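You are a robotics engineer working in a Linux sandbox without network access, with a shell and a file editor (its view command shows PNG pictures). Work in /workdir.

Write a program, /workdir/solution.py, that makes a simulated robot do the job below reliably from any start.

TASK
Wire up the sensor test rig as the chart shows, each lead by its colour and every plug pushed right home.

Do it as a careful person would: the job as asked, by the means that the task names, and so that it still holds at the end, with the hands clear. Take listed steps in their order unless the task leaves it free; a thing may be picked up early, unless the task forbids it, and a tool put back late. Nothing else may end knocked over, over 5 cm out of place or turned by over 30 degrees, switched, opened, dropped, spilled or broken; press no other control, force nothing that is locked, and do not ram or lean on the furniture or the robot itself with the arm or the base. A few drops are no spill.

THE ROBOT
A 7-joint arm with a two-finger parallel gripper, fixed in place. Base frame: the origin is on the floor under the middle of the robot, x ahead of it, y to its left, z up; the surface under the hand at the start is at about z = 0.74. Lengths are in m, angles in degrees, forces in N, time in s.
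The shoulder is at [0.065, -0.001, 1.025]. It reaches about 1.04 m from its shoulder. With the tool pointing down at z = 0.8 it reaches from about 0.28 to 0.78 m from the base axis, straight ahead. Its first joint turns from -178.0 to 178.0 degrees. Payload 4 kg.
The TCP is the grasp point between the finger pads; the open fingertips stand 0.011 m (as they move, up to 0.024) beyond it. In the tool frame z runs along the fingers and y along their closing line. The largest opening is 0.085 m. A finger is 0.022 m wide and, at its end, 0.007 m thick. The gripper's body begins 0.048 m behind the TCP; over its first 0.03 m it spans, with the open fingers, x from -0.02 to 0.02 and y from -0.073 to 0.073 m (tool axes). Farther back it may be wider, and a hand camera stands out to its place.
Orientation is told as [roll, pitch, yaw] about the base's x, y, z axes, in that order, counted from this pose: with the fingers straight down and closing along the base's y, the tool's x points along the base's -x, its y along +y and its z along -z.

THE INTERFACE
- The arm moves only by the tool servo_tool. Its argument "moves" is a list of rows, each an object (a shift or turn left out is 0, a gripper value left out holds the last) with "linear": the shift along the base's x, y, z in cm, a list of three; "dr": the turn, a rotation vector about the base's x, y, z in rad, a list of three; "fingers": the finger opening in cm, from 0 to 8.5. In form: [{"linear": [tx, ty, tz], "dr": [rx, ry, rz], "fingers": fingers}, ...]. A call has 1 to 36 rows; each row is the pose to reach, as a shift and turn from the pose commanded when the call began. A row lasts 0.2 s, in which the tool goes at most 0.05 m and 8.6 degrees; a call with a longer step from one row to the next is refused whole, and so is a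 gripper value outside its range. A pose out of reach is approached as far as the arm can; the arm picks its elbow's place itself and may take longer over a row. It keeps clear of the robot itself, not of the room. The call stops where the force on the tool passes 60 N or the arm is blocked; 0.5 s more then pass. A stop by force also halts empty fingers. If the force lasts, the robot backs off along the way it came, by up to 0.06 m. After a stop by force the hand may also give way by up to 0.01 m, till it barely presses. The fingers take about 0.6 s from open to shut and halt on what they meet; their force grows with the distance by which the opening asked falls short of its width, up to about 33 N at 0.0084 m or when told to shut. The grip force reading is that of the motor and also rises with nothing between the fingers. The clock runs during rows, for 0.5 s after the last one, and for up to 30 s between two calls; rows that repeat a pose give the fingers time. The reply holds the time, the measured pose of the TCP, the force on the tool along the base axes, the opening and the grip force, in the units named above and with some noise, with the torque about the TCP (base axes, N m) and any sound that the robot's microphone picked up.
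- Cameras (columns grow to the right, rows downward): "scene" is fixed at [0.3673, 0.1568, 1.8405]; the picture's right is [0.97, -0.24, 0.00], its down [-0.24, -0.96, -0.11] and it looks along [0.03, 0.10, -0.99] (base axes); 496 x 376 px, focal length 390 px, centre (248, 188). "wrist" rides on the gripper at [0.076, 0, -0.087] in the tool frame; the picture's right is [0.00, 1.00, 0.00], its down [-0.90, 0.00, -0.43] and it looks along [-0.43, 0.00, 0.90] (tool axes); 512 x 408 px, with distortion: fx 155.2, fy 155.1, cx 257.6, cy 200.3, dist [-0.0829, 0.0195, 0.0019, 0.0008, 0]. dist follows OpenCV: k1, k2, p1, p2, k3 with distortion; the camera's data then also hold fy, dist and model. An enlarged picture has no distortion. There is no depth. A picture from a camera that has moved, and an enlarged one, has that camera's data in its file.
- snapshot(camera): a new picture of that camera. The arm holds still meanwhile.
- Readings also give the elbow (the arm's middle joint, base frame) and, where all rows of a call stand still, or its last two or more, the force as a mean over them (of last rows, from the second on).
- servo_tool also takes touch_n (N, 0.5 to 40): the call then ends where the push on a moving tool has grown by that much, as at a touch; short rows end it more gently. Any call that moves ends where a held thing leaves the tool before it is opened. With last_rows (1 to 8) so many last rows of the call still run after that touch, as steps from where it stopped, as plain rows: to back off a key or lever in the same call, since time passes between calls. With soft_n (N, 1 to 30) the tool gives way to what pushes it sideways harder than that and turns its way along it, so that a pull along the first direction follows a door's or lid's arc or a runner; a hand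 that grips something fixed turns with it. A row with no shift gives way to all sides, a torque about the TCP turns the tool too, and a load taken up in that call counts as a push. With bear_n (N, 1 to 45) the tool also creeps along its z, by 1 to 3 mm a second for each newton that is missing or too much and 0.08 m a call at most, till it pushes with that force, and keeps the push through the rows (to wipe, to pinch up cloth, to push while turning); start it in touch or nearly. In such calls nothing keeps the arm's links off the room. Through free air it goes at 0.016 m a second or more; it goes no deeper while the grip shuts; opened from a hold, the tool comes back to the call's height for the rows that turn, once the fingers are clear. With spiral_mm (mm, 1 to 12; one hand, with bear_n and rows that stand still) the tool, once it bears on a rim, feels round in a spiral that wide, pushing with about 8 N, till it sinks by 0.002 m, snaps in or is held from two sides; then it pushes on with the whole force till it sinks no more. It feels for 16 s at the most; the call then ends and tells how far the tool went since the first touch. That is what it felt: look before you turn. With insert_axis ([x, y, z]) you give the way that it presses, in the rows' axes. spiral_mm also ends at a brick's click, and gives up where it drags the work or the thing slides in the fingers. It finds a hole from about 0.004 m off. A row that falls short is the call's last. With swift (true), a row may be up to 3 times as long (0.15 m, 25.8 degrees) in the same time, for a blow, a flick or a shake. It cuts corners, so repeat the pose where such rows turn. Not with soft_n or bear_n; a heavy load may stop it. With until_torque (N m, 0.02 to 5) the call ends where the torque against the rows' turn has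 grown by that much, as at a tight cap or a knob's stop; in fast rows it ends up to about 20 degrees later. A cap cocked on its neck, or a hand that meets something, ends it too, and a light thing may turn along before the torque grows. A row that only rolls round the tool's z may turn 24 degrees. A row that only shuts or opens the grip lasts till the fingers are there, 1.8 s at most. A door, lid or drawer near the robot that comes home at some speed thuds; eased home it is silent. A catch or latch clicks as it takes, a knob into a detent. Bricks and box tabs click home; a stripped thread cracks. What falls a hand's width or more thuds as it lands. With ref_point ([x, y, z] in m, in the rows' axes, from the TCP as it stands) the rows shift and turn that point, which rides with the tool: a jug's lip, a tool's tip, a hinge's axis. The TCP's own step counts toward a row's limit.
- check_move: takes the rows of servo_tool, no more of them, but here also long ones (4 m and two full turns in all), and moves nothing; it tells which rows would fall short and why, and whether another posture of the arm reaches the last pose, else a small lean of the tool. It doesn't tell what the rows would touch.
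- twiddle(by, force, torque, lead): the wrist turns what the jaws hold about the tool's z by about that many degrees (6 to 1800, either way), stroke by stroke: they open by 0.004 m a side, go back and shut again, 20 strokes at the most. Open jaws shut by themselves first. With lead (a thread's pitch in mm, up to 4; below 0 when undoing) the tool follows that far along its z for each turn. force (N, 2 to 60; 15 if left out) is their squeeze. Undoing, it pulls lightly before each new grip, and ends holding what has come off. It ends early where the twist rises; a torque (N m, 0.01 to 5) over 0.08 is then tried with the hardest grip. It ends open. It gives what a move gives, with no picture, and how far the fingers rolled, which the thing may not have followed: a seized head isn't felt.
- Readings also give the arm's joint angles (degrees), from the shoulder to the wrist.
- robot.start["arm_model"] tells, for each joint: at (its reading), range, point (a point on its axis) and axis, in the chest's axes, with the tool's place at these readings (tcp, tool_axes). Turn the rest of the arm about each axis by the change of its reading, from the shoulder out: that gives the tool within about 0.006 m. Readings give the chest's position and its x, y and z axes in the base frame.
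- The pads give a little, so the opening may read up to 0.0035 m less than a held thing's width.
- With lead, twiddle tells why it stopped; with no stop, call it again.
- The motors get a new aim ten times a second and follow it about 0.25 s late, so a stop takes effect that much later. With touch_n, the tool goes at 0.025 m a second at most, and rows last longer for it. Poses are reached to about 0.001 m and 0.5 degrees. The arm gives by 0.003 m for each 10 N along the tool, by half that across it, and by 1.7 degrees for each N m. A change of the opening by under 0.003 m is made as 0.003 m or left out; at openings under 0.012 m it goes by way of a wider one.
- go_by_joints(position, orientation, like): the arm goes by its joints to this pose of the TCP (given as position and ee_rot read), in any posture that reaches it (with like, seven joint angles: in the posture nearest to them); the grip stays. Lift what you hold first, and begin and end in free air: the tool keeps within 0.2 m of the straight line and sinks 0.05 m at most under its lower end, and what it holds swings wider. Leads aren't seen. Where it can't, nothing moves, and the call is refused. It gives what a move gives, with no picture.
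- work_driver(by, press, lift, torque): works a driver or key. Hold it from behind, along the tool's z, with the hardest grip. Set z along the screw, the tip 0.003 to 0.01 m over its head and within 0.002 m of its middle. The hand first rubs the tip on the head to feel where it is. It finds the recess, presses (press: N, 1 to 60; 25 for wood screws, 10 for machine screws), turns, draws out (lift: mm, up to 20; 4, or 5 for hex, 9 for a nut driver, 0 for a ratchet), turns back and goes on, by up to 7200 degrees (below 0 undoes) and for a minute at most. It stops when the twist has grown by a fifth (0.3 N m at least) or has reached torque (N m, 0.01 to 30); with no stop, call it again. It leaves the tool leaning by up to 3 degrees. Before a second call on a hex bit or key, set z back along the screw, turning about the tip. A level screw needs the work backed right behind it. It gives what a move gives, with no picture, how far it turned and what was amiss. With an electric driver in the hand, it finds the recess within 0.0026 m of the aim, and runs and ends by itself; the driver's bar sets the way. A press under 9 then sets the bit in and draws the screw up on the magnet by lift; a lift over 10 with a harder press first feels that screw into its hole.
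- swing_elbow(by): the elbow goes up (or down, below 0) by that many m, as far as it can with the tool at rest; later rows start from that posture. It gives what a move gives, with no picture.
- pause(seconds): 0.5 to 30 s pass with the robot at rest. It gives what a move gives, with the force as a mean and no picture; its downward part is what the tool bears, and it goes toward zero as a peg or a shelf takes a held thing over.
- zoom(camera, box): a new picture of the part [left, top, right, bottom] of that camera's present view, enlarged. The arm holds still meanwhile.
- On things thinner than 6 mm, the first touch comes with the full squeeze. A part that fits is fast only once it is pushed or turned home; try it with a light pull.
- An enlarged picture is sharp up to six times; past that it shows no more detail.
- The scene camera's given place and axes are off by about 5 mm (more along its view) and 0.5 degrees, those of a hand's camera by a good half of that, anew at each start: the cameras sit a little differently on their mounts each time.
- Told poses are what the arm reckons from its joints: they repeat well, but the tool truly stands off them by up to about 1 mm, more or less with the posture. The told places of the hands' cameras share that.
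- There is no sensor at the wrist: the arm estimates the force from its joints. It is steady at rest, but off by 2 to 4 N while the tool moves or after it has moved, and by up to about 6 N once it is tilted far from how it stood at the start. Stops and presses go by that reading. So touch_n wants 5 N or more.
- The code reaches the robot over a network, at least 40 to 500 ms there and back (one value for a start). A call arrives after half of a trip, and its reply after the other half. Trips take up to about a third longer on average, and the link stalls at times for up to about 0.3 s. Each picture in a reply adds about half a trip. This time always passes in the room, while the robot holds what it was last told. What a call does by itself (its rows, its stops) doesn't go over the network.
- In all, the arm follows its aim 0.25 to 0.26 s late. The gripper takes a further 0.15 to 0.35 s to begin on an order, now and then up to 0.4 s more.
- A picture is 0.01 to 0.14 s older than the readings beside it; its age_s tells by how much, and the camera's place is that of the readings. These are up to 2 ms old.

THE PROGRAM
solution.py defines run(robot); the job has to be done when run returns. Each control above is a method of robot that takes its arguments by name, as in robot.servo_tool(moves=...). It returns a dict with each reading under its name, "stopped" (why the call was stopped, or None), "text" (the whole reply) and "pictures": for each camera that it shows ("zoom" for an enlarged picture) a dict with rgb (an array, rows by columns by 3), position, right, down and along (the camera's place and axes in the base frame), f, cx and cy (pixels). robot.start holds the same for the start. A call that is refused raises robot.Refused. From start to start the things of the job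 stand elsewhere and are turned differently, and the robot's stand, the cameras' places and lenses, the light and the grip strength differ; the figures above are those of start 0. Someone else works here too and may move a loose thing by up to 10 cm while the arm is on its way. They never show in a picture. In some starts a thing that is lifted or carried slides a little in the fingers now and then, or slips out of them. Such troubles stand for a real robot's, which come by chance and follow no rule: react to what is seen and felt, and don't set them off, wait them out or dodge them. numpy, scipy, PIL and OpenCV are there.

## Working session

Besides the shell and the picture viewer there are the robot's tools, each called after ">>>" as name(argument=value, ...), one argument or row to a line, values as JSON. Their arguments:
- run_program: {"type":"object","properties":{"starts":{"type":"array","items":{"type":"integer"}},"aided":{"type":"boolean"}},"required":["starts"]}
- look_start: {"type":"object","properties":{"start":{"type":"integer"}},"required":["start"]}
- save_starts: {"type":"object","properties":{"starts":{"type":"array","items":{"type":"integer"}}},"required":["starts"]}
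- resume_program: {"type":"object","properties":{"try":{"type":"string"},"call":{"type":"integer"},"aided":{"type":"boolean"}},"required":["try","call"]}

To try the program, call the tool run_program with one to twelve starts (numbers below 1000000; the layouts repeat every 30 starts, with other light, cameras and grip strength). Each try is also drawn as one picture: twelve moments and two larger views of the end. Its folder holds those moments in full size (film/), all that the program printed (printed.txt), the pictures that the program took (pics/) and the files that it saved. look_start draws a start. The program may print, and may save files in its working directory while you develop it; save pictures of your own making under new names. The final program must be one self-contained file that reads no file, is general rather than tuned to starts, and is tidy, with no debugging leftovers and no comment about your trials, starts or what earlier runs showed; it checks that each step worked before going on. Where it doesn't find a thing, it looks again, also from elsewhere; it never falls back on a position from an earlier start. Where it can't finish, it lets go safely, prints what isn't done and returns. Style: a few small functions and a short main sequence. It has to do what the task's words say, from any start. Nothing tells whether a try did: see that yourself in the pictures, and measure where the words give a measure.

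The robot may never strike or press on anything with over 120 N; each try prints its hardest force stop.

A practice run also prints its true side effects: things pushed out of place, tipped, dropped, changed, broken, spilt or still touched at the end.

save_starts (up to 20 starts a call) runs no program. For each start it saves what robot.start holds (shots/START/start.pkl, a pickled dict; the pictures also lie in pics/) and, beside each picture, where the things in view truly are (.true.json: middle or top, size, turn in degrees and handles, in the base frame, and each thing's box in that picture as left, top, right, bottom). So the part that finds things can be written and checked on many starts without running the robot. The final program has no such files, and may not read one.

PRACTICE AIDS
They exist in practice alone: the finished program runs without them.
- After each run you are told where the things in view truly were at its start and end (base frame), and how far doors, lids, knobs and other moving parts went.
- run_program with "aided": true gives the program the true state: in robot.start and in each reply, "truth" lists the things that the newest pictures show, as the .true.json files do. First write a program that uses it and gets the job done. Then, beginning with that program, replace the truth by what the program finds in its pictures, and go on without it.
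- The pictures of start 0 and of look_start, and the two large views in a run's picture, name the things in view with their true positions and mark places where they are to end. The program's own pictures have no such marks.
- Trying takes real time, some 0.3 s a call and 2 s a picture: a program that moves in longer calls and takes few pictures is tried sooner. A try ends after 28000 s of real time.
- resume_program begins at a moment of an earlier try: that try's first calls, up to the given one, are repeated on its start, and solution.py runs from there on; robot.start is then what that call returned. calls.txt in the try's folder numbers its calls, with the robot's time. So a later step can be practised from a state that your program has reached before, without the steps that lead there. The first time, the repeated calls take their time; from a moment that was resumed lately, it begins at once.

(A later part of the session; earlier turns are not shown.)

View /tmp/a.png

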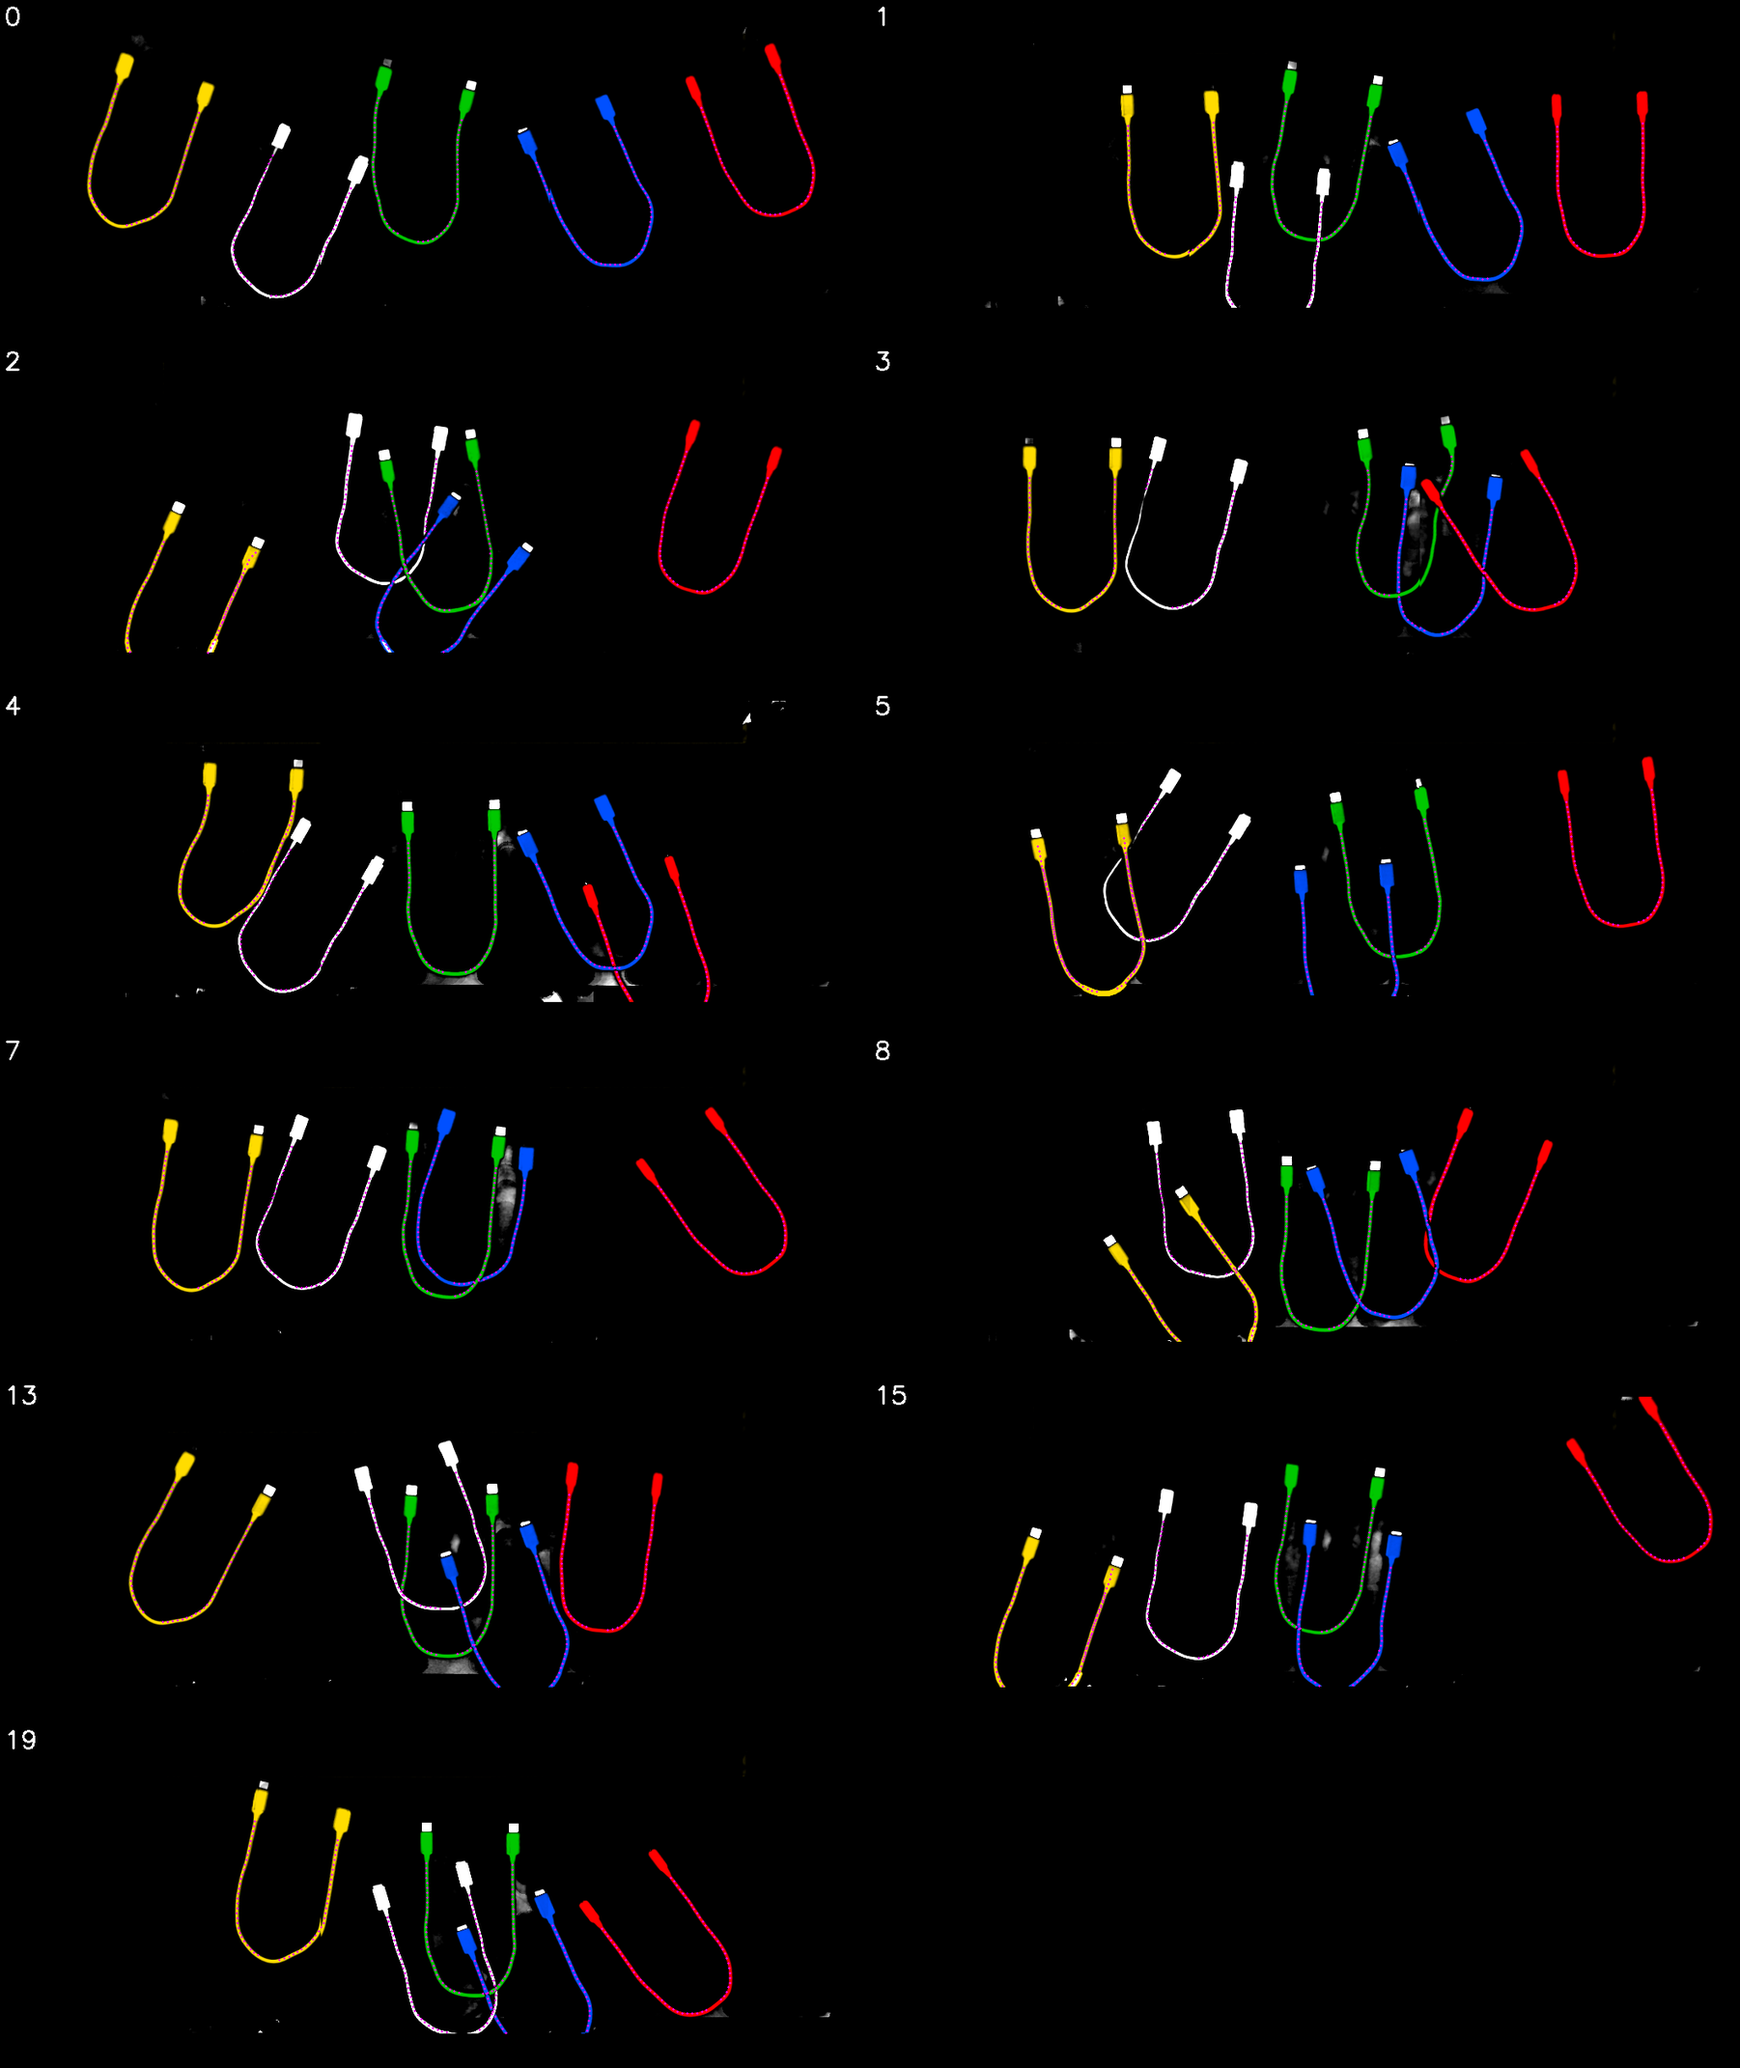

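```bash
cd /workdir; ls; ls src dev runs; cat src/a_core.py
```

```text
dev
pics
runs
shots
solution.py
src
start0
dev:
L.py
L2.py
base.py
collect.py
exp1.py
geo.py
hooks.py
kin.py
mont.py
p1_core.py
p2_rig.py
p3_plugs.py
plans.pkl
sv.py
t1.py
t10.py
t11.py
t12.py
t13.py
t2.py
t3.py
t4.py
t5.py
t6.py
t7.py
t8.py
t9.py

runs:
002_start1
003_start0
004_start0
005_start0
006_start0
006_start10
007_start0
007_start5
008_start0
008_start1
008_start10
008_start13
008_start15
008_start19
008_start2
008_start3
008_start4
008_start5
008_start7
008_start8
009_start0
009_start1
009_start2
009_start3
009_start5
009_start7
010_start0
010_start1
010_start2
010_start3
010_start5
010_start7

src:
a_core.py
b_rig.py
c_see.py
hooks.py
"""Wire up the sensor test rig: five leads, ten plugs, each found by eye and pushed home.

Leads are taken topmost first, and one that lies where another's loop will hang is laid aside
beforehand, so that no cord gets hooked round another.
"""
from collections import namedtuple
from itertools import permutations

import cv2
import numpy as np
from scipy.optimize import least_squares
from scipy.spatial.transform import Rotation

# Rig frame: origin on the bench under socket LAN 2, x into the fronts, y to the left, z up.
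# Plug frame: origin in the middle of the shoulder between body and nose, x along the nose, z up.
Kind = namedtuple("Kind", "length width height rounding nose hole")
USB = Kind(0.028, 0.016, 0.0085, 0.0013, 0.009, (0.0132, 0.0056))
LAN = Kind(0.0258, 0.0139, 0.012, 0.0013, 0.013, (0.0129, 0.0092))
JACK = Kind(0.027, 0.011, 0.011, 0.0027, 0.010, (0.0065, 0.0065))
KIND = {"blue": USB, "yellow": LAN, "green": LAN, "white": USB, "red": JACK}
TINTS = {"blue": (-0.5, 0.63), "yellow": (0.21, -1.28), "green": (-0.85, -0.55), "red": (1.09, -0.12)}

# The chart: each lead's two sockets, the left one first.
CHART = {"blue": ("CAMERA", "USB 1"), "yellow": ("SCANNER", "LAN 1"), "green": ("LAN 2", "RADIO"),
         "white": ("USB 2", "RECEIVER"), "red": ("DC IN", "BATTERY")}
COLOUR_AT = {name: colour for colour, names in CHART.items() for name in names}
SOCKET_Y = {"CAMERA": 0.28, "SCANNER": 0.18, "USB 1": 0.08, "LAN 1": 0.04, "LAN 2": 0.0,
            "USB 2": -0.04, "DC IN": -0.08, "RADIO": -0.16, "RECEIVER": -0.238, "BATTERY": -0.325}
SOCKET_Z = 0.042
GROUPS = (["CAMERA", "SCANNER"], ["USB 1", "LAN 1", "LAN 2", "USB 2", "DC IN"], ["RADIO", "RECEIVER", "BATTERY"])
BOARD_Y = (-0.365, 0.32)
BENCH_Z = 0.74
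LANE_X = -0.215  # plugs laid aside here are beyond the loops of plugged leads

FINGERS_DOWN = np.diag([-1.0, 1.0, -1.0])
AHEAD, UP = np.array([1.0, 0.0, 0.0]), np.array([0.0, 0.0, 1.0])
TIP = 0.024  # the nearly shut fingertips beyond the TCP
PAD = 0.011  # half a finger's width
SLACK = 0.006  # how much wider than a plug the fingers open


class Trouble(Exception):
    """A step did not work out."""


# ---------------------------------------------------------------- geometry

def turn(yaw=0.0, pitch=0.0):
    """Rotation by yaw about z, with x raised by pitch (degrees)."""
    return Rotation.from_euler("ZY", [yaw, -pitch], degrees=True).as_matrix()


def wrap(angle):
    return (angle + 180) % 360 - 180


def ramp(value, low, high):
    return np.clip((value - low) / (high - low), 0, 1)


def unit(vector):
    return vector / np.linalg.norm(vector)


def grid(xs, ys, zs):
    """Points on a plane: one of the three is a single number."""
    return np.stack(np.meshgrid(xs, ys, zs, indexing="ij"), -1).squeeze()


class Pose:
    def __init__(self, p=(0, 0, 0), R=np.eye(3)):
        self.p, self.R = np.array(p, float), R

    def at(self, points):
        return np.asarray(points) @ self.R.T + self.p

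    def local(self, points):
        return (np.asarray(points) - self.p) @ self.R

    def __mul__(self, other):
        return Pose(self.at(other.p), self.R @ other.R)

    def __add__(self, shift):
        return Pose(self.p + shift, self.R)

    def inverse(self):
        return Pose(self.local((0, 0, 0)), self.R.T)

    def toward(self, other, part):
        spin = Rotation.from_matrix(other.R @ self.R.T).as_rotvec()
        return Pose(self.p + part * (other.p - self.p), Rotation.from_rotvec(part * spin).as_matrix() @ self.R)

    @property
    def yaw(self):
        return np.degrees(np.arctan2(-self.R[0, 1], self.R[1, 1]))

    @property
    def pitch(self):
        return np.degrees(np.arcsin(self.R[2, 0]))


def hand_pose(p, yaw=0.0, pitch=0.0):
    """The tool pointing down, its camera behind it, its fingers swung forward by pitch."""
    return Pose(p, turn(yaw, pitch) @ FINGERS_DOWN)


def socket_pose(name):
    return Pose((0, SOCKET_Y[name], SOCKET_Z))


def maximise(score, spread, rounds=9, count=700):
    """The offsets from zero that a batch score likes best, and their score (cross-entropy search)."""
    random = np.random.default_rng(0)
    spread = np.asarray(spread, float)
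    tries = random.uniform(-1, 1, (4 * count, len(spread)))
    for _ in range(rounds):
        values = score(tries * spread)
        order = np.argsort(-values)[:count // 16]
        elite, top = tries[order], values[order[0]]
        noise = random.normal(size=(count, len(elite))) @ (elite - elite.mean(0)) / len(elite) ** 0.5
        parents = elite[random.integers(len(elite) // 3, size=count)]
        tries = np.vstack([elite, np.clip(parents + 0.7 * noise, -1.2, 1.2)])
    return elite[0] * spread, top


# ---------------------------------------------------------------- pictures

class View:
    """A picture with its camera's pose in a frame (axes right, down, along), and the bench's grey."""

    def __init__(self, picture, frame, mount_error=Pose(), grey=None):
        self.picture, self.rgb, self.grey = picture, np.asarray(picture["rgb"]), grey
        axes = np.column_stack([picture[name] for name in ("right", "down", "along")])
        self.camera = frame.inverse() * Pose(picture["position"], axes) * mount_error

    def project(self, points):
        q, lens = self.camera.local(points), self.picture
        depth = np.maximum(q[..., 2], 1e-3)
        x, y = q[..., 0] / depth, q[..., 1] / depth
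        if "dist" in lens:
            k1, k2, p1, p2, k3 = lens["dist"]
            r = x * x + y * y
            x, y = x * k + 2 * p1 * x * y + p2 * (r + 2 * x * x), y * k + 2 * p2 * x * y + p1 * (r + 2 * y * y)
        return np.stack([lens["cx"] + lens["f"] * x, lens["cy"] + lens.get("fy", lens["f"]) * y], -1)

    def shows(self, points):
        pixels = self.project(points)
        return ((pixels > 0) & (pixels < self.rgb.shape[1::-1])).all(-1)

    def sample(self, points, image=None, border=cv2.BORDER_REPLICATE):
        """The picture, or an image made from it, at a two-dimensional array of points."""
        pixels = np.clip(self.project(points) - 0.5, -9, 9999).astype(np.float32)
        return cv2.remap(self.rgb if image is None else image, pixels, None, cv2.INTER_LINEAR, borderMode=border)


def log_light(image, blur=0.7):
    return cv2.GaussianBlur(np.log(image.astype(np.float32) + 12), (0, 0), blur)


def tints(rgb, grey):
    """Log red and blue against green, and log brightness, all relative to the bench's grey."""
    c = np.log((rgb.astype(np.float32) + 6) / (grey + 6))
    return c[..., 0] - c[..., 1], c[..., 2] - c[..., 1], c.mean(-1)


def bench_grey(rgb):
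    pixels = rgb.reshape(-1, 3)
    pixels = pixels[pixels.min(1) > 20]
    return np.median(pixels, 0).astype(np.float32) if len(pixels) else np.full(3, 128, np.float32)


def disc(size):
    return cv2.getStructuringElement(cv2.MORPH_ELLIPSE, (int(size) | 1,) * 2)


# ---------------------------------------------------------------- the arm

class Joints:
    """The arm's kinematics, to choose a posture: the last joint's stop lies amid the work."""

    def __init__(self, start):
        model, chest = start["arm_model"], np.array(start["chest position"])
        self.zero, self.limits = np.array(model["at"]), np.array(model["range"])
        self.points, self.axes = np.array(model["point"]) + chest, np.array(model["axis"])
        self.tool = Pose(model["tcp"] + chest, np.array(model["tool_axes"]).T)

    def forward(self, angles):
        link, axes, points = Pose(), [], []
        turns = Rotation.from_rotvec(self.axes * np.radians(angles - self.zero)[:, None]).as_matrix()
        for axis, point, R in zip(self.axes, self.points, turns):
            axes.append(link.R @ axis)
            points.append(link.at(point))
            link = link * Pose(point - R @ point, R)
        tool = link * self.tool
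        return tool, np.vstack([np.cross(axes, tool.p - points).T, np.transpose(axes)])

    def bearing(self, point):
        return np.degrees(np.arctan2(*(point - self.points[0])[1::-1]))

    def solve(self, goal, swing):
        """Joint angles for a pose with joint 3 at swing, joint 7 counted from 0 to 360; or None."""
        bearing = self.bearing(goal.p)
        angles = np.array([bearing + 0.6 * swing, 45, swing, 90, 0, 45, 180 + wrap(goal.yaw - bearing)])
        free = [0, 1, 3, 4, 5, 6]
        for _ in range(25):
            tool, jacobian = self.forward(angles)
            error = np.r_[goal.p - tool.p, Rotation.from_matrix(goal.R @ tool.R.T).as_rotvec()]
            if np.abs(error).max() < 1e-3:
                inside = (angles > self.limits[:, 0] + 3) & (angles < self.limits[:, 1] - 3)
                return angles if inside[:6].all() and angles[3] > 14 else None
            J = jacobian[:, free]
            step = np.linalg.solve(J.T @ J + 1e-4 * np.eye(6), J.T @ error)
            angles[free] += np.degrees(step / max(1, np.abs(step).max() / 0.4))
        return None

    def strain(self, goal, side):
        """The elbow swing that a pose needs with joint 7 on this side (1 or -1) of its stop."""
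        for swing in range(0, 61, 15):
            angles = self.solve(goal, -side * swing)
            if angles is None and swing == 0:
                break
            if angles is not None and 8 < side * (180 - angles[6]) < 340:
                return swing
        return np.inf


class Arm:
    """The robot, with all poses and forces in one frame: the rig's, once that is known."""
    CAMERA = Pose((0.0763, -0.0001, -0.0862), np.array([[0, -0.902, -0.4316], [1, 0, 0], [0, -0.4316, 0.902]]))

    def __init__(self, robot):
        self.robot, self.state, self.joints = robot, robot.start, Joints(robot.start)
        self.frame, self.mount_error, self.grey = Pose((0, 0, BENCH_Z)), Pose(), None

    @property
    def pose(self):
        R = Rotation.from_euler("xyz", self.state["ee_rot"], degrees=True).as_matrix()
        return self.frame.inverse() * Pose(self.state["position"], R @ FINGERS_DOWN)

    @property
    def force(self):
        return self.state["contact_force"] @ self.frame.R

    @property
    def width(self):
        return self.state["grip_width"]

    @property
    def side(self):
        return 1 if self.state["joint angles"][6] > 0 else -1

    def rows(self, rows, **options):
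        self.state = self.robot.servo_tool(moves=rows, **options)
        return self.state["stopped"]

    def move(self, *goals, fingers=None, step=0.04, **options):
        """Go straight from pose to pose. Returns why the arm stopped, if it did."""
        path = [self.pose]
        for goal in goals:
            here = path[-1]
            angle = Rotation.from_matrix(goal.R @ here.R.T).magnitude()
            count = int(max(np.linalg.norm(goal.p - here.p) / step, angle / 0.13)) + 1
            path += [here.toward(goal, (k + 1) / count) for k in range(count)]
        for first in range(1, len(path), 36):
            start = path[first - 1]
            rows = [{"linear": list(100 * self.frame.R @ (pose.p - start.p)),
                     "dr": list(self.frame.R @ Rotation.from_matrix(pose.R @ start.R.T).as_rotvec())}
                    for pose in path[first:first + 36]]
            if fingers is not None:
                rows[0]["fingers"] = 100 * fingers
            if self.rows(rows, **options):
                break
        return self.state["stopped"]

    def grip(self, width):
        self.rows([{"fingers": 100 * min(width, 0.085)}] * 2)

    def best_side(self, *poses):
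        """The side of joint 7's stop from which all poses are reached best, and the strain there."""
        strains = {1: 0, -1: 0}
        for side in strains:
            for pose in poses:
                if strains[side] < np.inf:
                    strains[side] = max(strains[side], self.joints.strain(self.frame * pose, side))
        side = min(strains, key=lambda s: strains[s] - (20 if s == self.side else 0))
        return side, strains[side]

    def unwind(self, side, place):
        """Take up an easy posture at a place in free air, unless the present one will do."""
        if side == self.side and abs(self.state["joint angles"][2]) < 40:
            return
        self.move(Pose(place, self.pose.R))
        place = self.frame.at(place)
        yaw = self.joints.bearing(place) - 25 * side
        like = self.joints.solve(hand_pose(place, yaw), 0)
        self.state = self.robot.go_by_joints(position=list(place), orientation=[0, 0, yaw], like=list(wrap(like)))

    def look(self, points=None):
        """A picture from the hand: the whole view, or enlarged so that it just holds the points."""
        if points is None:
            picture = self.robot.snapshot(camera="wrist")["pictures"]["wrist"]
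        else:
            whole = View(self.robot.start["pictures"]["wrist"], self.frame)
            whole.camera = self.pose * self.CAMERA * self.mount_error
            size = np.array(whole.rgb.shape[1::-1])
            pixels = np.clip(whole.project(np.reshape(points, (-1, 3))), 0, size)
            half = size / 2 * np.clip(np.max(np.ptp(pixels, axis=0) / size), 1 / 6, 0.9)
            middle = np.clip((pixels.min(0) + pixels.max(0)) / 2, half, size - half)
            picture = self.robot.zoom(camera="wrist", box=np.r_[middle - half, middle + half].tolist())["pictures"]["zoom"]
        return View(picture, self.frame, self.mount_error, self.grey)

    def hand_in(self, view):
        """The tool's pose as it was for a picture."""
        return view.camera * (self.CAMERA * self.mount_error).inverse()


def travel(arm, goal, then=(), fingers=None):
    """Bring the empty hand to a pose from above, in a posture that also serves the poses after it."""
    side, strain = arm.best_side(goal, *then)
    if np.isinf(strain):
        raise Trouble("out of the arm's reach")

    def raised(pose):
        return pose + UP * max(0, 0.15 - pose.p[2])

    if arm.pose.p[2] < 0.14:
        arm.move(raised(arm.pose))
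    arm.unwind(side, (-0.14, 0, 0.21))
    arm.move(raised(goal), goal, fingers=fingers)
    if np.linalg.norm(arm.pose.p - goal.p) > 0.01:
        note('  short', arm.state['stopped'], arm.pose.p - goal.p, arm.state['joint angles'])
        raise Trouble("the arm fell short of its goal")


def look_from(arm, pose, points=None):
    """A picture from a pose high above the bench, or from as near it as the arm comes."""
    inward = unit(np.r_[(np.array([-0.14, 0, 0]) - pose.p)[:2], 0] + 1e-6)
    for _ in range(12):
        if arm.best_side(pose)[1] <= 45:
            break
        pose = pose + 0.02 * inward
    travel(arm, pose, fingers=0.085)
    return arm.look(points)
```

```bash
cd /workdir; cat src/b_rig.py; cat src/hooks.py
```

```text
# ---------------------------------------------------------------- finding the rig

def match_rig(view, middle, reach, yaws, cell):
    """Slide the rig's coloured parts over a plan view. Returns the best pose and how well it fits."""
    steps = np.arange(-reach - 0.45, reach + 0.45, cell)
    low, top = (view.sample(grid(middle[0] + steps, middle[1] + steps, z), border=cv2.BORDER_CONSTANT)
                for z in (0.009, 0.068))
    core = slice(len(steps) // 4, -len(steps) // 4)
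    grey = bench_grey(low[core, core])
    red, blue, light = tints(top, grey)
    maps = {"teal": ramp(-red, 0.25, 0.5) * ramp(abs(blue), 0.35, 0.2),
            "white": ramp(light, 0.15, 0.4), "dark": ramp(-light, 0.3, 0.6) * top.any(-1)}
    maps = {name: cv2.blur(image, (int(0.05 / cell) | 1,) * 2) for name, image in maps.items()}
    red, blue, _ = tints(low, grey)
    maps["wood"] = cv2.GaussianBlur(ramp(red, 0.03, 0.2) * ramp(red, 0.7, 0.5) * ramp(-blue, 0.08, 0.35), (0, 0), 0.8)
    marks = [("teal", 0.037, -0.325, 6), ("teal", -0.05, -0.325, -2), ("teal", 0.125, -0.325, -2),
             ("teal", 0.037, -0.41, -2), ("white", 0.035, -0.16, 2), ("white", 0.03, -0.238, 2), ("dark", 0.035, 0.18, 2)]
    marks += [("wood", x, y, weight) for y in np.linspace(-0.35, 0.31, 14) for x, weight in ((-0.004, 0.7), (-0.025, -0.5))]
    border, best = int(0.45 / cell), (Pose(), 0)
    size = len(steps) - 2 * border
    for yaw in yaws:
        total, R = np.zeros((size, size), np.float32), turn(yaw)
        for name, x, y, weight in marks:
            i, j = np.round(R[:2, :2] @ (x, y) / cell).astype(int) + border
            total += weight * maps[name][i:i + size, j:j + size]
        i, j = np.unravel_index(total.argmax(), total.shape)
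        if total[i, j] > best[1]:
            best = Pose((middle[0] + steps[i + border], middle[1] + steps[j + border], 0), R), total[i, j]
    return best


def find_socket(view, socket, kind, reach):
    """Where a dark hole with a light rim shows in the plane of the front near a socket, or None."""
    cell = 0.00012
    ring = np.arange(-70, 71) * cell
    y, z = np.meshgrid(ring, ring, indexing="ij")
    out_y, out_z = abs(y) - kind.hole[0] / 2, abs(z) - kind.hole[1] / 2
    out = np.hypot(y, z) - kind.hole[0] / 2 if kind is JACK else np.maximum(out_y, out_z)
    rim, inner = np.exp(-((out - 0.0004) / 0.0004) ** 2), np.exp(-((out + 0.0005) / 0.0004) ** 2)
    steps = np.arange(-70 - int(reach / cell), 71 + int(reach / cell)) * cell
    front = view.sample(socket.at(grid(0, steps, steps)), log_light(view.rgb.min(-1), 0.6))
    upright, sides = out_y > out_z, []
    for part in (upright & (y > 0), upright & (y < 0), ~upright & (z > 0), ~upright & (z < 0)):
        kernel = rim * part / (rim * part).sum() - inner * part / (inner * part).sum()
        sides.append(cv2.matchTemplate(front, kernel.astype(np.float32), cv2.TM_CCORR))
    sides = np.sort(sides, axis=0)
    score = (sides[0] + 2 * sides[1] + sides[2]) / 4
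    i, j = np.unravel_index(score.argmax(), score.shape)
    return socket.at((0, steps[70 + i], steps[70 + j])) if score[i, j] > 0.12 else None


def fit_rig(rig, views, reach):
    """The rig's pose from the sockets that the front views show, and how many of them agree."""
    sights = []
    for view, names in zip(views, GROUPS):
        for name in names:
            point = find_socket(view, rig * socket_pose(name), KIND[COLOUR_AT[name]], reach)
            if point is not None:
                sights.append((socket_pose(name).p, view.camera.p, unit(point - view.camera.p)))
    if len(sights) < 4:
        return rig, 0

    def misses(change):
        moved = rig * Pose(change[:3] / 1000, turn(change[3]))
        return 1000 * np.ravel([np.cross(moved.at(socket) - eye, ray) for socket, eye, ray in sights])

    fit = least_squares(misses, np.zeros(4), loss="soft_l1", f_scale=0.3)
    agreed = np.sum(np.linalg.norm(fit.fun.reshape(-1, 3), axis=1) < 1.5)
    return rig * Pose(fit.x[:3] / 1000, turn(fit.x[3])), agreed


def front_view(arm, names):
    """Look at the sockets of these names, which lie close enough to show between the open fingers."""
    ys = [SOCKET_Y[name] for name in names]
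    return look_from(arm, hand_pose((-0.05, np.mean(ys), 0.125), pitch=12),
                     grid([-0.03, 0], [min(ys) - 0.025, max(ys) + 0.025], [0.035, 0.06]))


def calibrate(arm):
    """Learn how the hand's camera sits, from the open fingers' edges, and the bench's grey behind them."""
    edges = [((PAD, 0.045, 0.0107), (PAD, 0.0485, 0.0107), (0, 0, 1)),
             ((0.007, 0.0425, 0.0107), (-0.007, 0.0425, 0.0107), (0, -1, 0)),
             ((-PAD, 0.0425, 0.005), (-PAD, 0.0425, -0.013), (0, -1, 0))]
    inside, outside = (np.vstack([(np.linspace(a, b, 10) + gap * np.array(normal)) * (1, side, 1)
                                  for a, b, normal in edges for side in (1, -1)]) for gap in (-3e-4, 3e-4))
    for y in (0.05, -0.15, 0.25):
        pose = hand_pose((-0.16, y, 0.10), pitch=-10)
        view = look_from(arm, pose, pose.at(grid([-0.015, 0.015], [-0.055, 0.055], 0.011)))
        hand, arm.grey = arm.hand_in(view), bench_grey(view.rgb)
        light = cv2.GaussianBlur(np.sqrt(view.rgb.astype(np.float32).mean(-1)), (0, 0), 1)

        def score(shifts):
            bench, finger = (view.sample(hand.at(points) - (shifts @ view.camera.R.T)[:, None], light)
                             for points in (outside, inside))
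            return np.minimum(bench - finger, 3).mean(1)

        shift, fit = maximise(score, (0.008, 0.008, 0.011), rounds=12)
        note('calib', 1000 * shift, fit)
        if fit > 1:
            arm.mount_error = arm.mount_error * Pose(shift)
            return


def find_rig(arm):
    """Set the arm's frame to the rig's: roughly from the scene, then from above, then by the sockets."""
    rig, fit = match_rig(View(arm.robot.start["pictures"]["scene"], arm.frame), (0.45, 0), 0.6, np.arange(-120, 120, 1.5), 0.004)
    note('scene', fit)
    arm.frame *= rig
    rig, fit = match_rig(look_from(arm, hand_pose((-0.14, 0, 0.24), pitch=10)), (0, 0), 0.06, np.arange(-7, 7, 0.4), 0.002)
    note('wrist', fit)
    arm.frame *= rig
    calibrate(arm)
    views, rig = [front_view(arm, names) for names in GROUPS], Pose()
    for reach in (0.012, 0.003):
        rig, agreed = fit_rig(rig, views, reach)
    arm.frame *= rig
    note('rig', arm.frame.p * 1000, arm.frame.yaw, agreed)
    keep('rig', p=arm.frame.p, R=arm.frame.R, me=arm.mount_error.p, grey=arm.grey)


import pickle
LOG = []
def keep(name, **data):
    LOG.append((name, data))
def dump():
    pickle.dump(LOG, open('log.pkl', 'wb'))
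def vd(view):
    return dict(view.picture)
def pp(pose):
    return (pose.p, pose.R)
def note(*a):
    with open('notes.txt', 'a') as f:
        print(*a, file=f)
def st(arm):
    return {k: v for k, v in arm.state.items() if k not in ('pictures', 'arm_model')}
np.set_printoptions(precision=2, suppress=True, linewidth=170)
```

```bash
cd /workdir; cat src/c_see.py
```

```text
# ---------------------------------------------------------------- finding plugs

Plug = namedtuple("Plug", "colour pose fit")


def likeness(view, colour):
    """How much each pixel has a lead's colour; for white, which has none, how light it is."""
    if colour == "white":
        return 2 * log_light((view.rgb * view.grey.mean() / view.grey).min(-1))
    red, blue, _ = tints(cv2.GaussianBlur(view.rgb, (0, 0), 0.7), view.grey)
    tint = (red + 1j * blue) / complex(*TINTS[colour])
    return (ramp(abs(tint), 0.25, 0.7) * ramp(abs(np.angle(tint)), 0.4, 0.2)).astype(np.float32)


def lead_maps(view, points, cell):
    """For each colour, where its lead shows on a plane of points that lie a cell apart."""
    maps = {colour: view.sample(points, likeness(view, colour)) for colour in CHART}
    ground = cv2.morphologyEx(view.sample(points, log_light(view.rgb.mean(-1))), cv2.MORPH_CLOSE, disc(0.008 / cell))
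    ground = cv2.morphologyEx(ground, cv2.MORPH_OPEN, disc(0.026 / cell))
    maps["white"] = ramp(maps["white"] / 2 - ground, 0.1, 0.28)
    return maps


def plug_shape(kind):
    """Points on and round a plug and its cord, with weights that add up to 1 where one lies."""
    half, side = kind.length / 2, kind.width / 2
    parts = [(1.0, np.linspace(1.5e-3 - half, half - 1.5e-3, 8), np.linspace(1e-3 - side, side - 1e-3, 5)),
             (0.4, -half - np.linspace(0.002, 0.022, 6), [-0.0007, 0.0007]),
             (-0.5, np.linspace(-half, half, 5), [-side - 0.005, -side - 0.003, side + 0.003, side + 0.005]),
             (-0.3, -half - np.linspace(0.004, 0.012, 3), [-0.007, -0.0055, 0.0055, 0.007]),
             (-0.15, half + np.linspace(0.003, 0.009, 3), [-0.004, 0, 0.004]),
             (-0.3, half + kind.nose + np.linspace(0.004, 0.012, 3), [-0.001, 0.001])]
    points = [grid(xs, ys, 0).reshape(-1, 3) for _, xs, ys in parts]
    weights = [np.full(len(block), part[0] / len(block) / 1.4) for part, block in zip(parts, points)]
    return np.vstack(points), np.concatenate(weights)


class Bench:
    """A plan of the leads on the bench, put together from views from above."""
    CELL = 0.001
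    XS, YS = np.arange(-0.36, 0.12, CELL), np.arange(-0.66, 0.66, CELL)

    def __init__(self, views):
        points = grid(self.XS, self.YS, 0.005)
        x, y = points[..., 0], points[..., 1]
        off_board = (x < -0.005) | (y < BOARD_Y[0] - 0.01) | (y > BOARD_Y[1] + 0.01)
        nearest = np.full(x.shape, np.inf)
        self.maps = {colour: np.zeros(x.shape, np.float32) for colour in CHART}
        for view in views:
            far = np.linalg.norm(points - view.camera.p, axis=-1)
            better = off_board & (far < nearest) & view.shows(points)
            nearest[better] = far[better]
            for colour, image in lead_maps(view, points, self.CELL).items():
                self.maps[colour][better] = image[better]
        self.others = {colour: np.max([self.maps[c] for c in CHART if c != colour], axis=0) for colour in CHART}

    def sample(self, image, points):
        cells = (np.asarray(points)[..., 1::-1] - (self.YS[0], self.XS[0])) / self.CELL
        flat = cv2.remap(image, cells.reshape(len(cells), -1, 2).astype(np.float32), None, cv2.INTER_LINEAR)
        return flat.reshape(cells.shape[:-1])

    def plugs(self, colour, seated):
        """The places, best first, where a plug's shape shows in this colour, but for those in sockets."""
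        kind, image = KIND[colour], self.maps[colour]
        i, j = np.nonzero(cv2.blur(image, (7, 7)) > 0.7)
        middles = np.column_stack([self.XS[i], self.YS[j], 0 * i + kind.height / 2])[::1 + len(i) // 5000]
        for name in seated.intersection(CHART[colour]):
            middles = middles[(middles[:, 0] < -0.035) | (abs(middles[:, 1] - SOCKET_Y[name]) > 0.035)]
        if not len(middles):
            return []
        shape, weights = plug_shape(kind)
        yaws, found = np.arange(-180, 180, 5), []
        fits = np.array([self.sample(image, middles[:, None] + shape @ turn(yaw).T) @ weights for yaw in yaws])
        while fits.max() > 0.55:
            k, n = np.unravel_index(fits.argmax(), fits.shape)
            middle = Pose(middles[n], turn(yaws[k]))
            found.append(Plug(colour, middle * Pose(AHEAD * kind.length / 2), fits[k, n]))
            fits[:, (abs(middle.local(middles)) < (0.03, 0.011, 1)).all(1)] = 0
        return found

    def cord(self, plug):
        """Poses along a plug's cord, each facing the way to the plug."""
        pose = plug.pose * Pose((-KIND[plug.colour].length - 0.006, 0, 0))
        for _ in range(30):
            bends = np.linspace(-24, 24, 17)
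            ways = [pose * Pose(R=turn(bend)) for bend in bends]
            ahead = np.array([way.at(grid(-np.linspace(0.003, 0.018, 6), [-0.0015, 0, 0.0015], 0)) for way in ways])
            seen = self.sample(self.maps[plug.colour], ahead).mean((1, 2)) - 0.002 * abs(bends)
            if seen.max() < 0.2:
                return
            pose = ways[seen.argmax()] * Pose((-0.006, 0, 0))
            yield pose

    def covers(self, upper, lower):
        """Whether one lead lies across another: it then fills a gap in the other's cord."""
        mask = (self.maps[lower] > 0.4).astype(np.uint8)
        gaps = cv2.morphologyEx(mask, cv2.MORPH_CLOSE, disc(21)) > mask
        return np.sum(gaps & (self.maps[upper] > 0.7) & (self.XS[:, None] > -0.3)) >= 4

    def clutter(self, colour, pose, back=0.028, half_width=0.018):
        """The area (cm2) of other leads on and beside a plug that lies at this pose."""
        patch = grid(np.arange(-back, 0, 0.002), np.arange(-half_width, half_width + 1e-4, 0.002), 0)
        return 0.04 * self.sample(self.others[colour], pose.at(patch)).sum()


def survey(arm, stations=(-0.28, 0, 0.28)):
    views = [look_from(arm, hand_pose((-0.065, y, 0.215), pitch=-4), grid([-0.32, 0.07], [y - 0.2, y + 0.2], 0))
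             for y in sorted(stations, reverse=bool(arm.pose.p[1] > 0))]
    keep('survey', pics=[vd(v) for v in views])
    return Bench(views)


def outline(kind, eye, held):
    """Points on a plug's outline as an eye sees it, and their outward normals, in the plug's frame."""
    half = np.array([kind.length, kind.width, kind.height]) / 2 - kind.rounding
    points, normals = [], []
    for axis in range(1 if held else 0, 3):  # the pads hide a held plug's long edges
        along = np.eye(3)[axis]
        for signs in ((1, 1), (1, -1), (-1, 1), (-1, -1)):
            corner = np.insert(signs, axis, 0)
            for part in np.linspace(-1, 1, (9, 9, 3)[axis]):
                point = (corner + part * along) * half - (kind.length / 2, 0, 0)
                normal = unit(np.cross(along, eye - point))
                normal *= np.sign(normal @ corner)
                behind_boot = axis == 1 and corner[0] < 0 and abs(point[1]) < 0.0042
                if (normal * corner > -0.01).all() and not behind_boot:
                    points.append(point + kind.rounding * normal)
                    normals.append(normal)
    for back, radius in ((0.0055, 0.003), (0.007, 0.0029), (0.0085, 0.0027)):
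        point = -(kind.length + back) * AHEAD
        for sign in (1, -1):
            normals.append(sign * unit(np.cross(AHEAD, eye - point)))
            points.append(point + radius * normals[-1])
    return np.array(points), np.array(normals)


def fit_plug(view, colour, guess, reach, held=False):
    """Fit a plug's outline to a picture, within a reach from the guess in x, y, z, yaw and pitch."""
    kind, image = KIND[colour], likeness(view, colour)
    pivot = -AHEAD * kind.length / 2
    points, normals = outline(kind, guess.local(view.camera.p), held)
    ends = abs(normals[:, 1]) < 0.5
    weights = np.where(ends, 0.5 / ends.sum(), 0.5 / (~ends).sum())
    doubt = np.array([0.002, 0.002, 0.0015, 3, 4]) if held else np.inf
    best = np.zeros(5)
    for gap, scale in ((0.0009, 1.0), (0.0003, 0.25)):
        pairs = np.vstack([points - gap * normals, points + gap * normals]) - pivot
        smooth = cv2.GaussianBlur(image, (0, 0), 0.4 * gap * view.picture["f"] / np.linalg.norm(guess.p - view.camera.p))

        def score(changes):
            changes = changes + best
            R = Rotation.from_euler("ZY", changes[:, 3:] * (1, -1), degrees=True).as_matrix()
            values = view.sample(guess.at(pairs @ R.transpose(0, 2, 1) + (pivot + changes[:, :3])[:, None]), smooth)
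            steps = np.tanh(1.5 * (values[:, :len(points)] - values[:, len(points):]))
            return steps @ weights - 0.02 * np.log1p(((changes / doubt) ** 2).sum(1))

        change, fit = maximise(score, scale * np.array(reach))
        best = best + change
    return Plug(colour, guess * Pose(pivot + best[:3], turn(*best[3:])) * Pose(-pivot), fit)


def plug_in_socket(view, name):
    """The plug that a picture shows in a socket, however deep, or None."""
    guess = socket_pose(name) + -0.003 * AHEAD
    plug = fit_plug(view, COLOUR_AT[name], guess, (0.006, 0.002, 0, 4, 0))
    note('  seat', name, round(plug.fit, 2), 1000 * socket_pose(name).local(plug.pose.p))
    return plug if plug.fit > 0.35 else None
```

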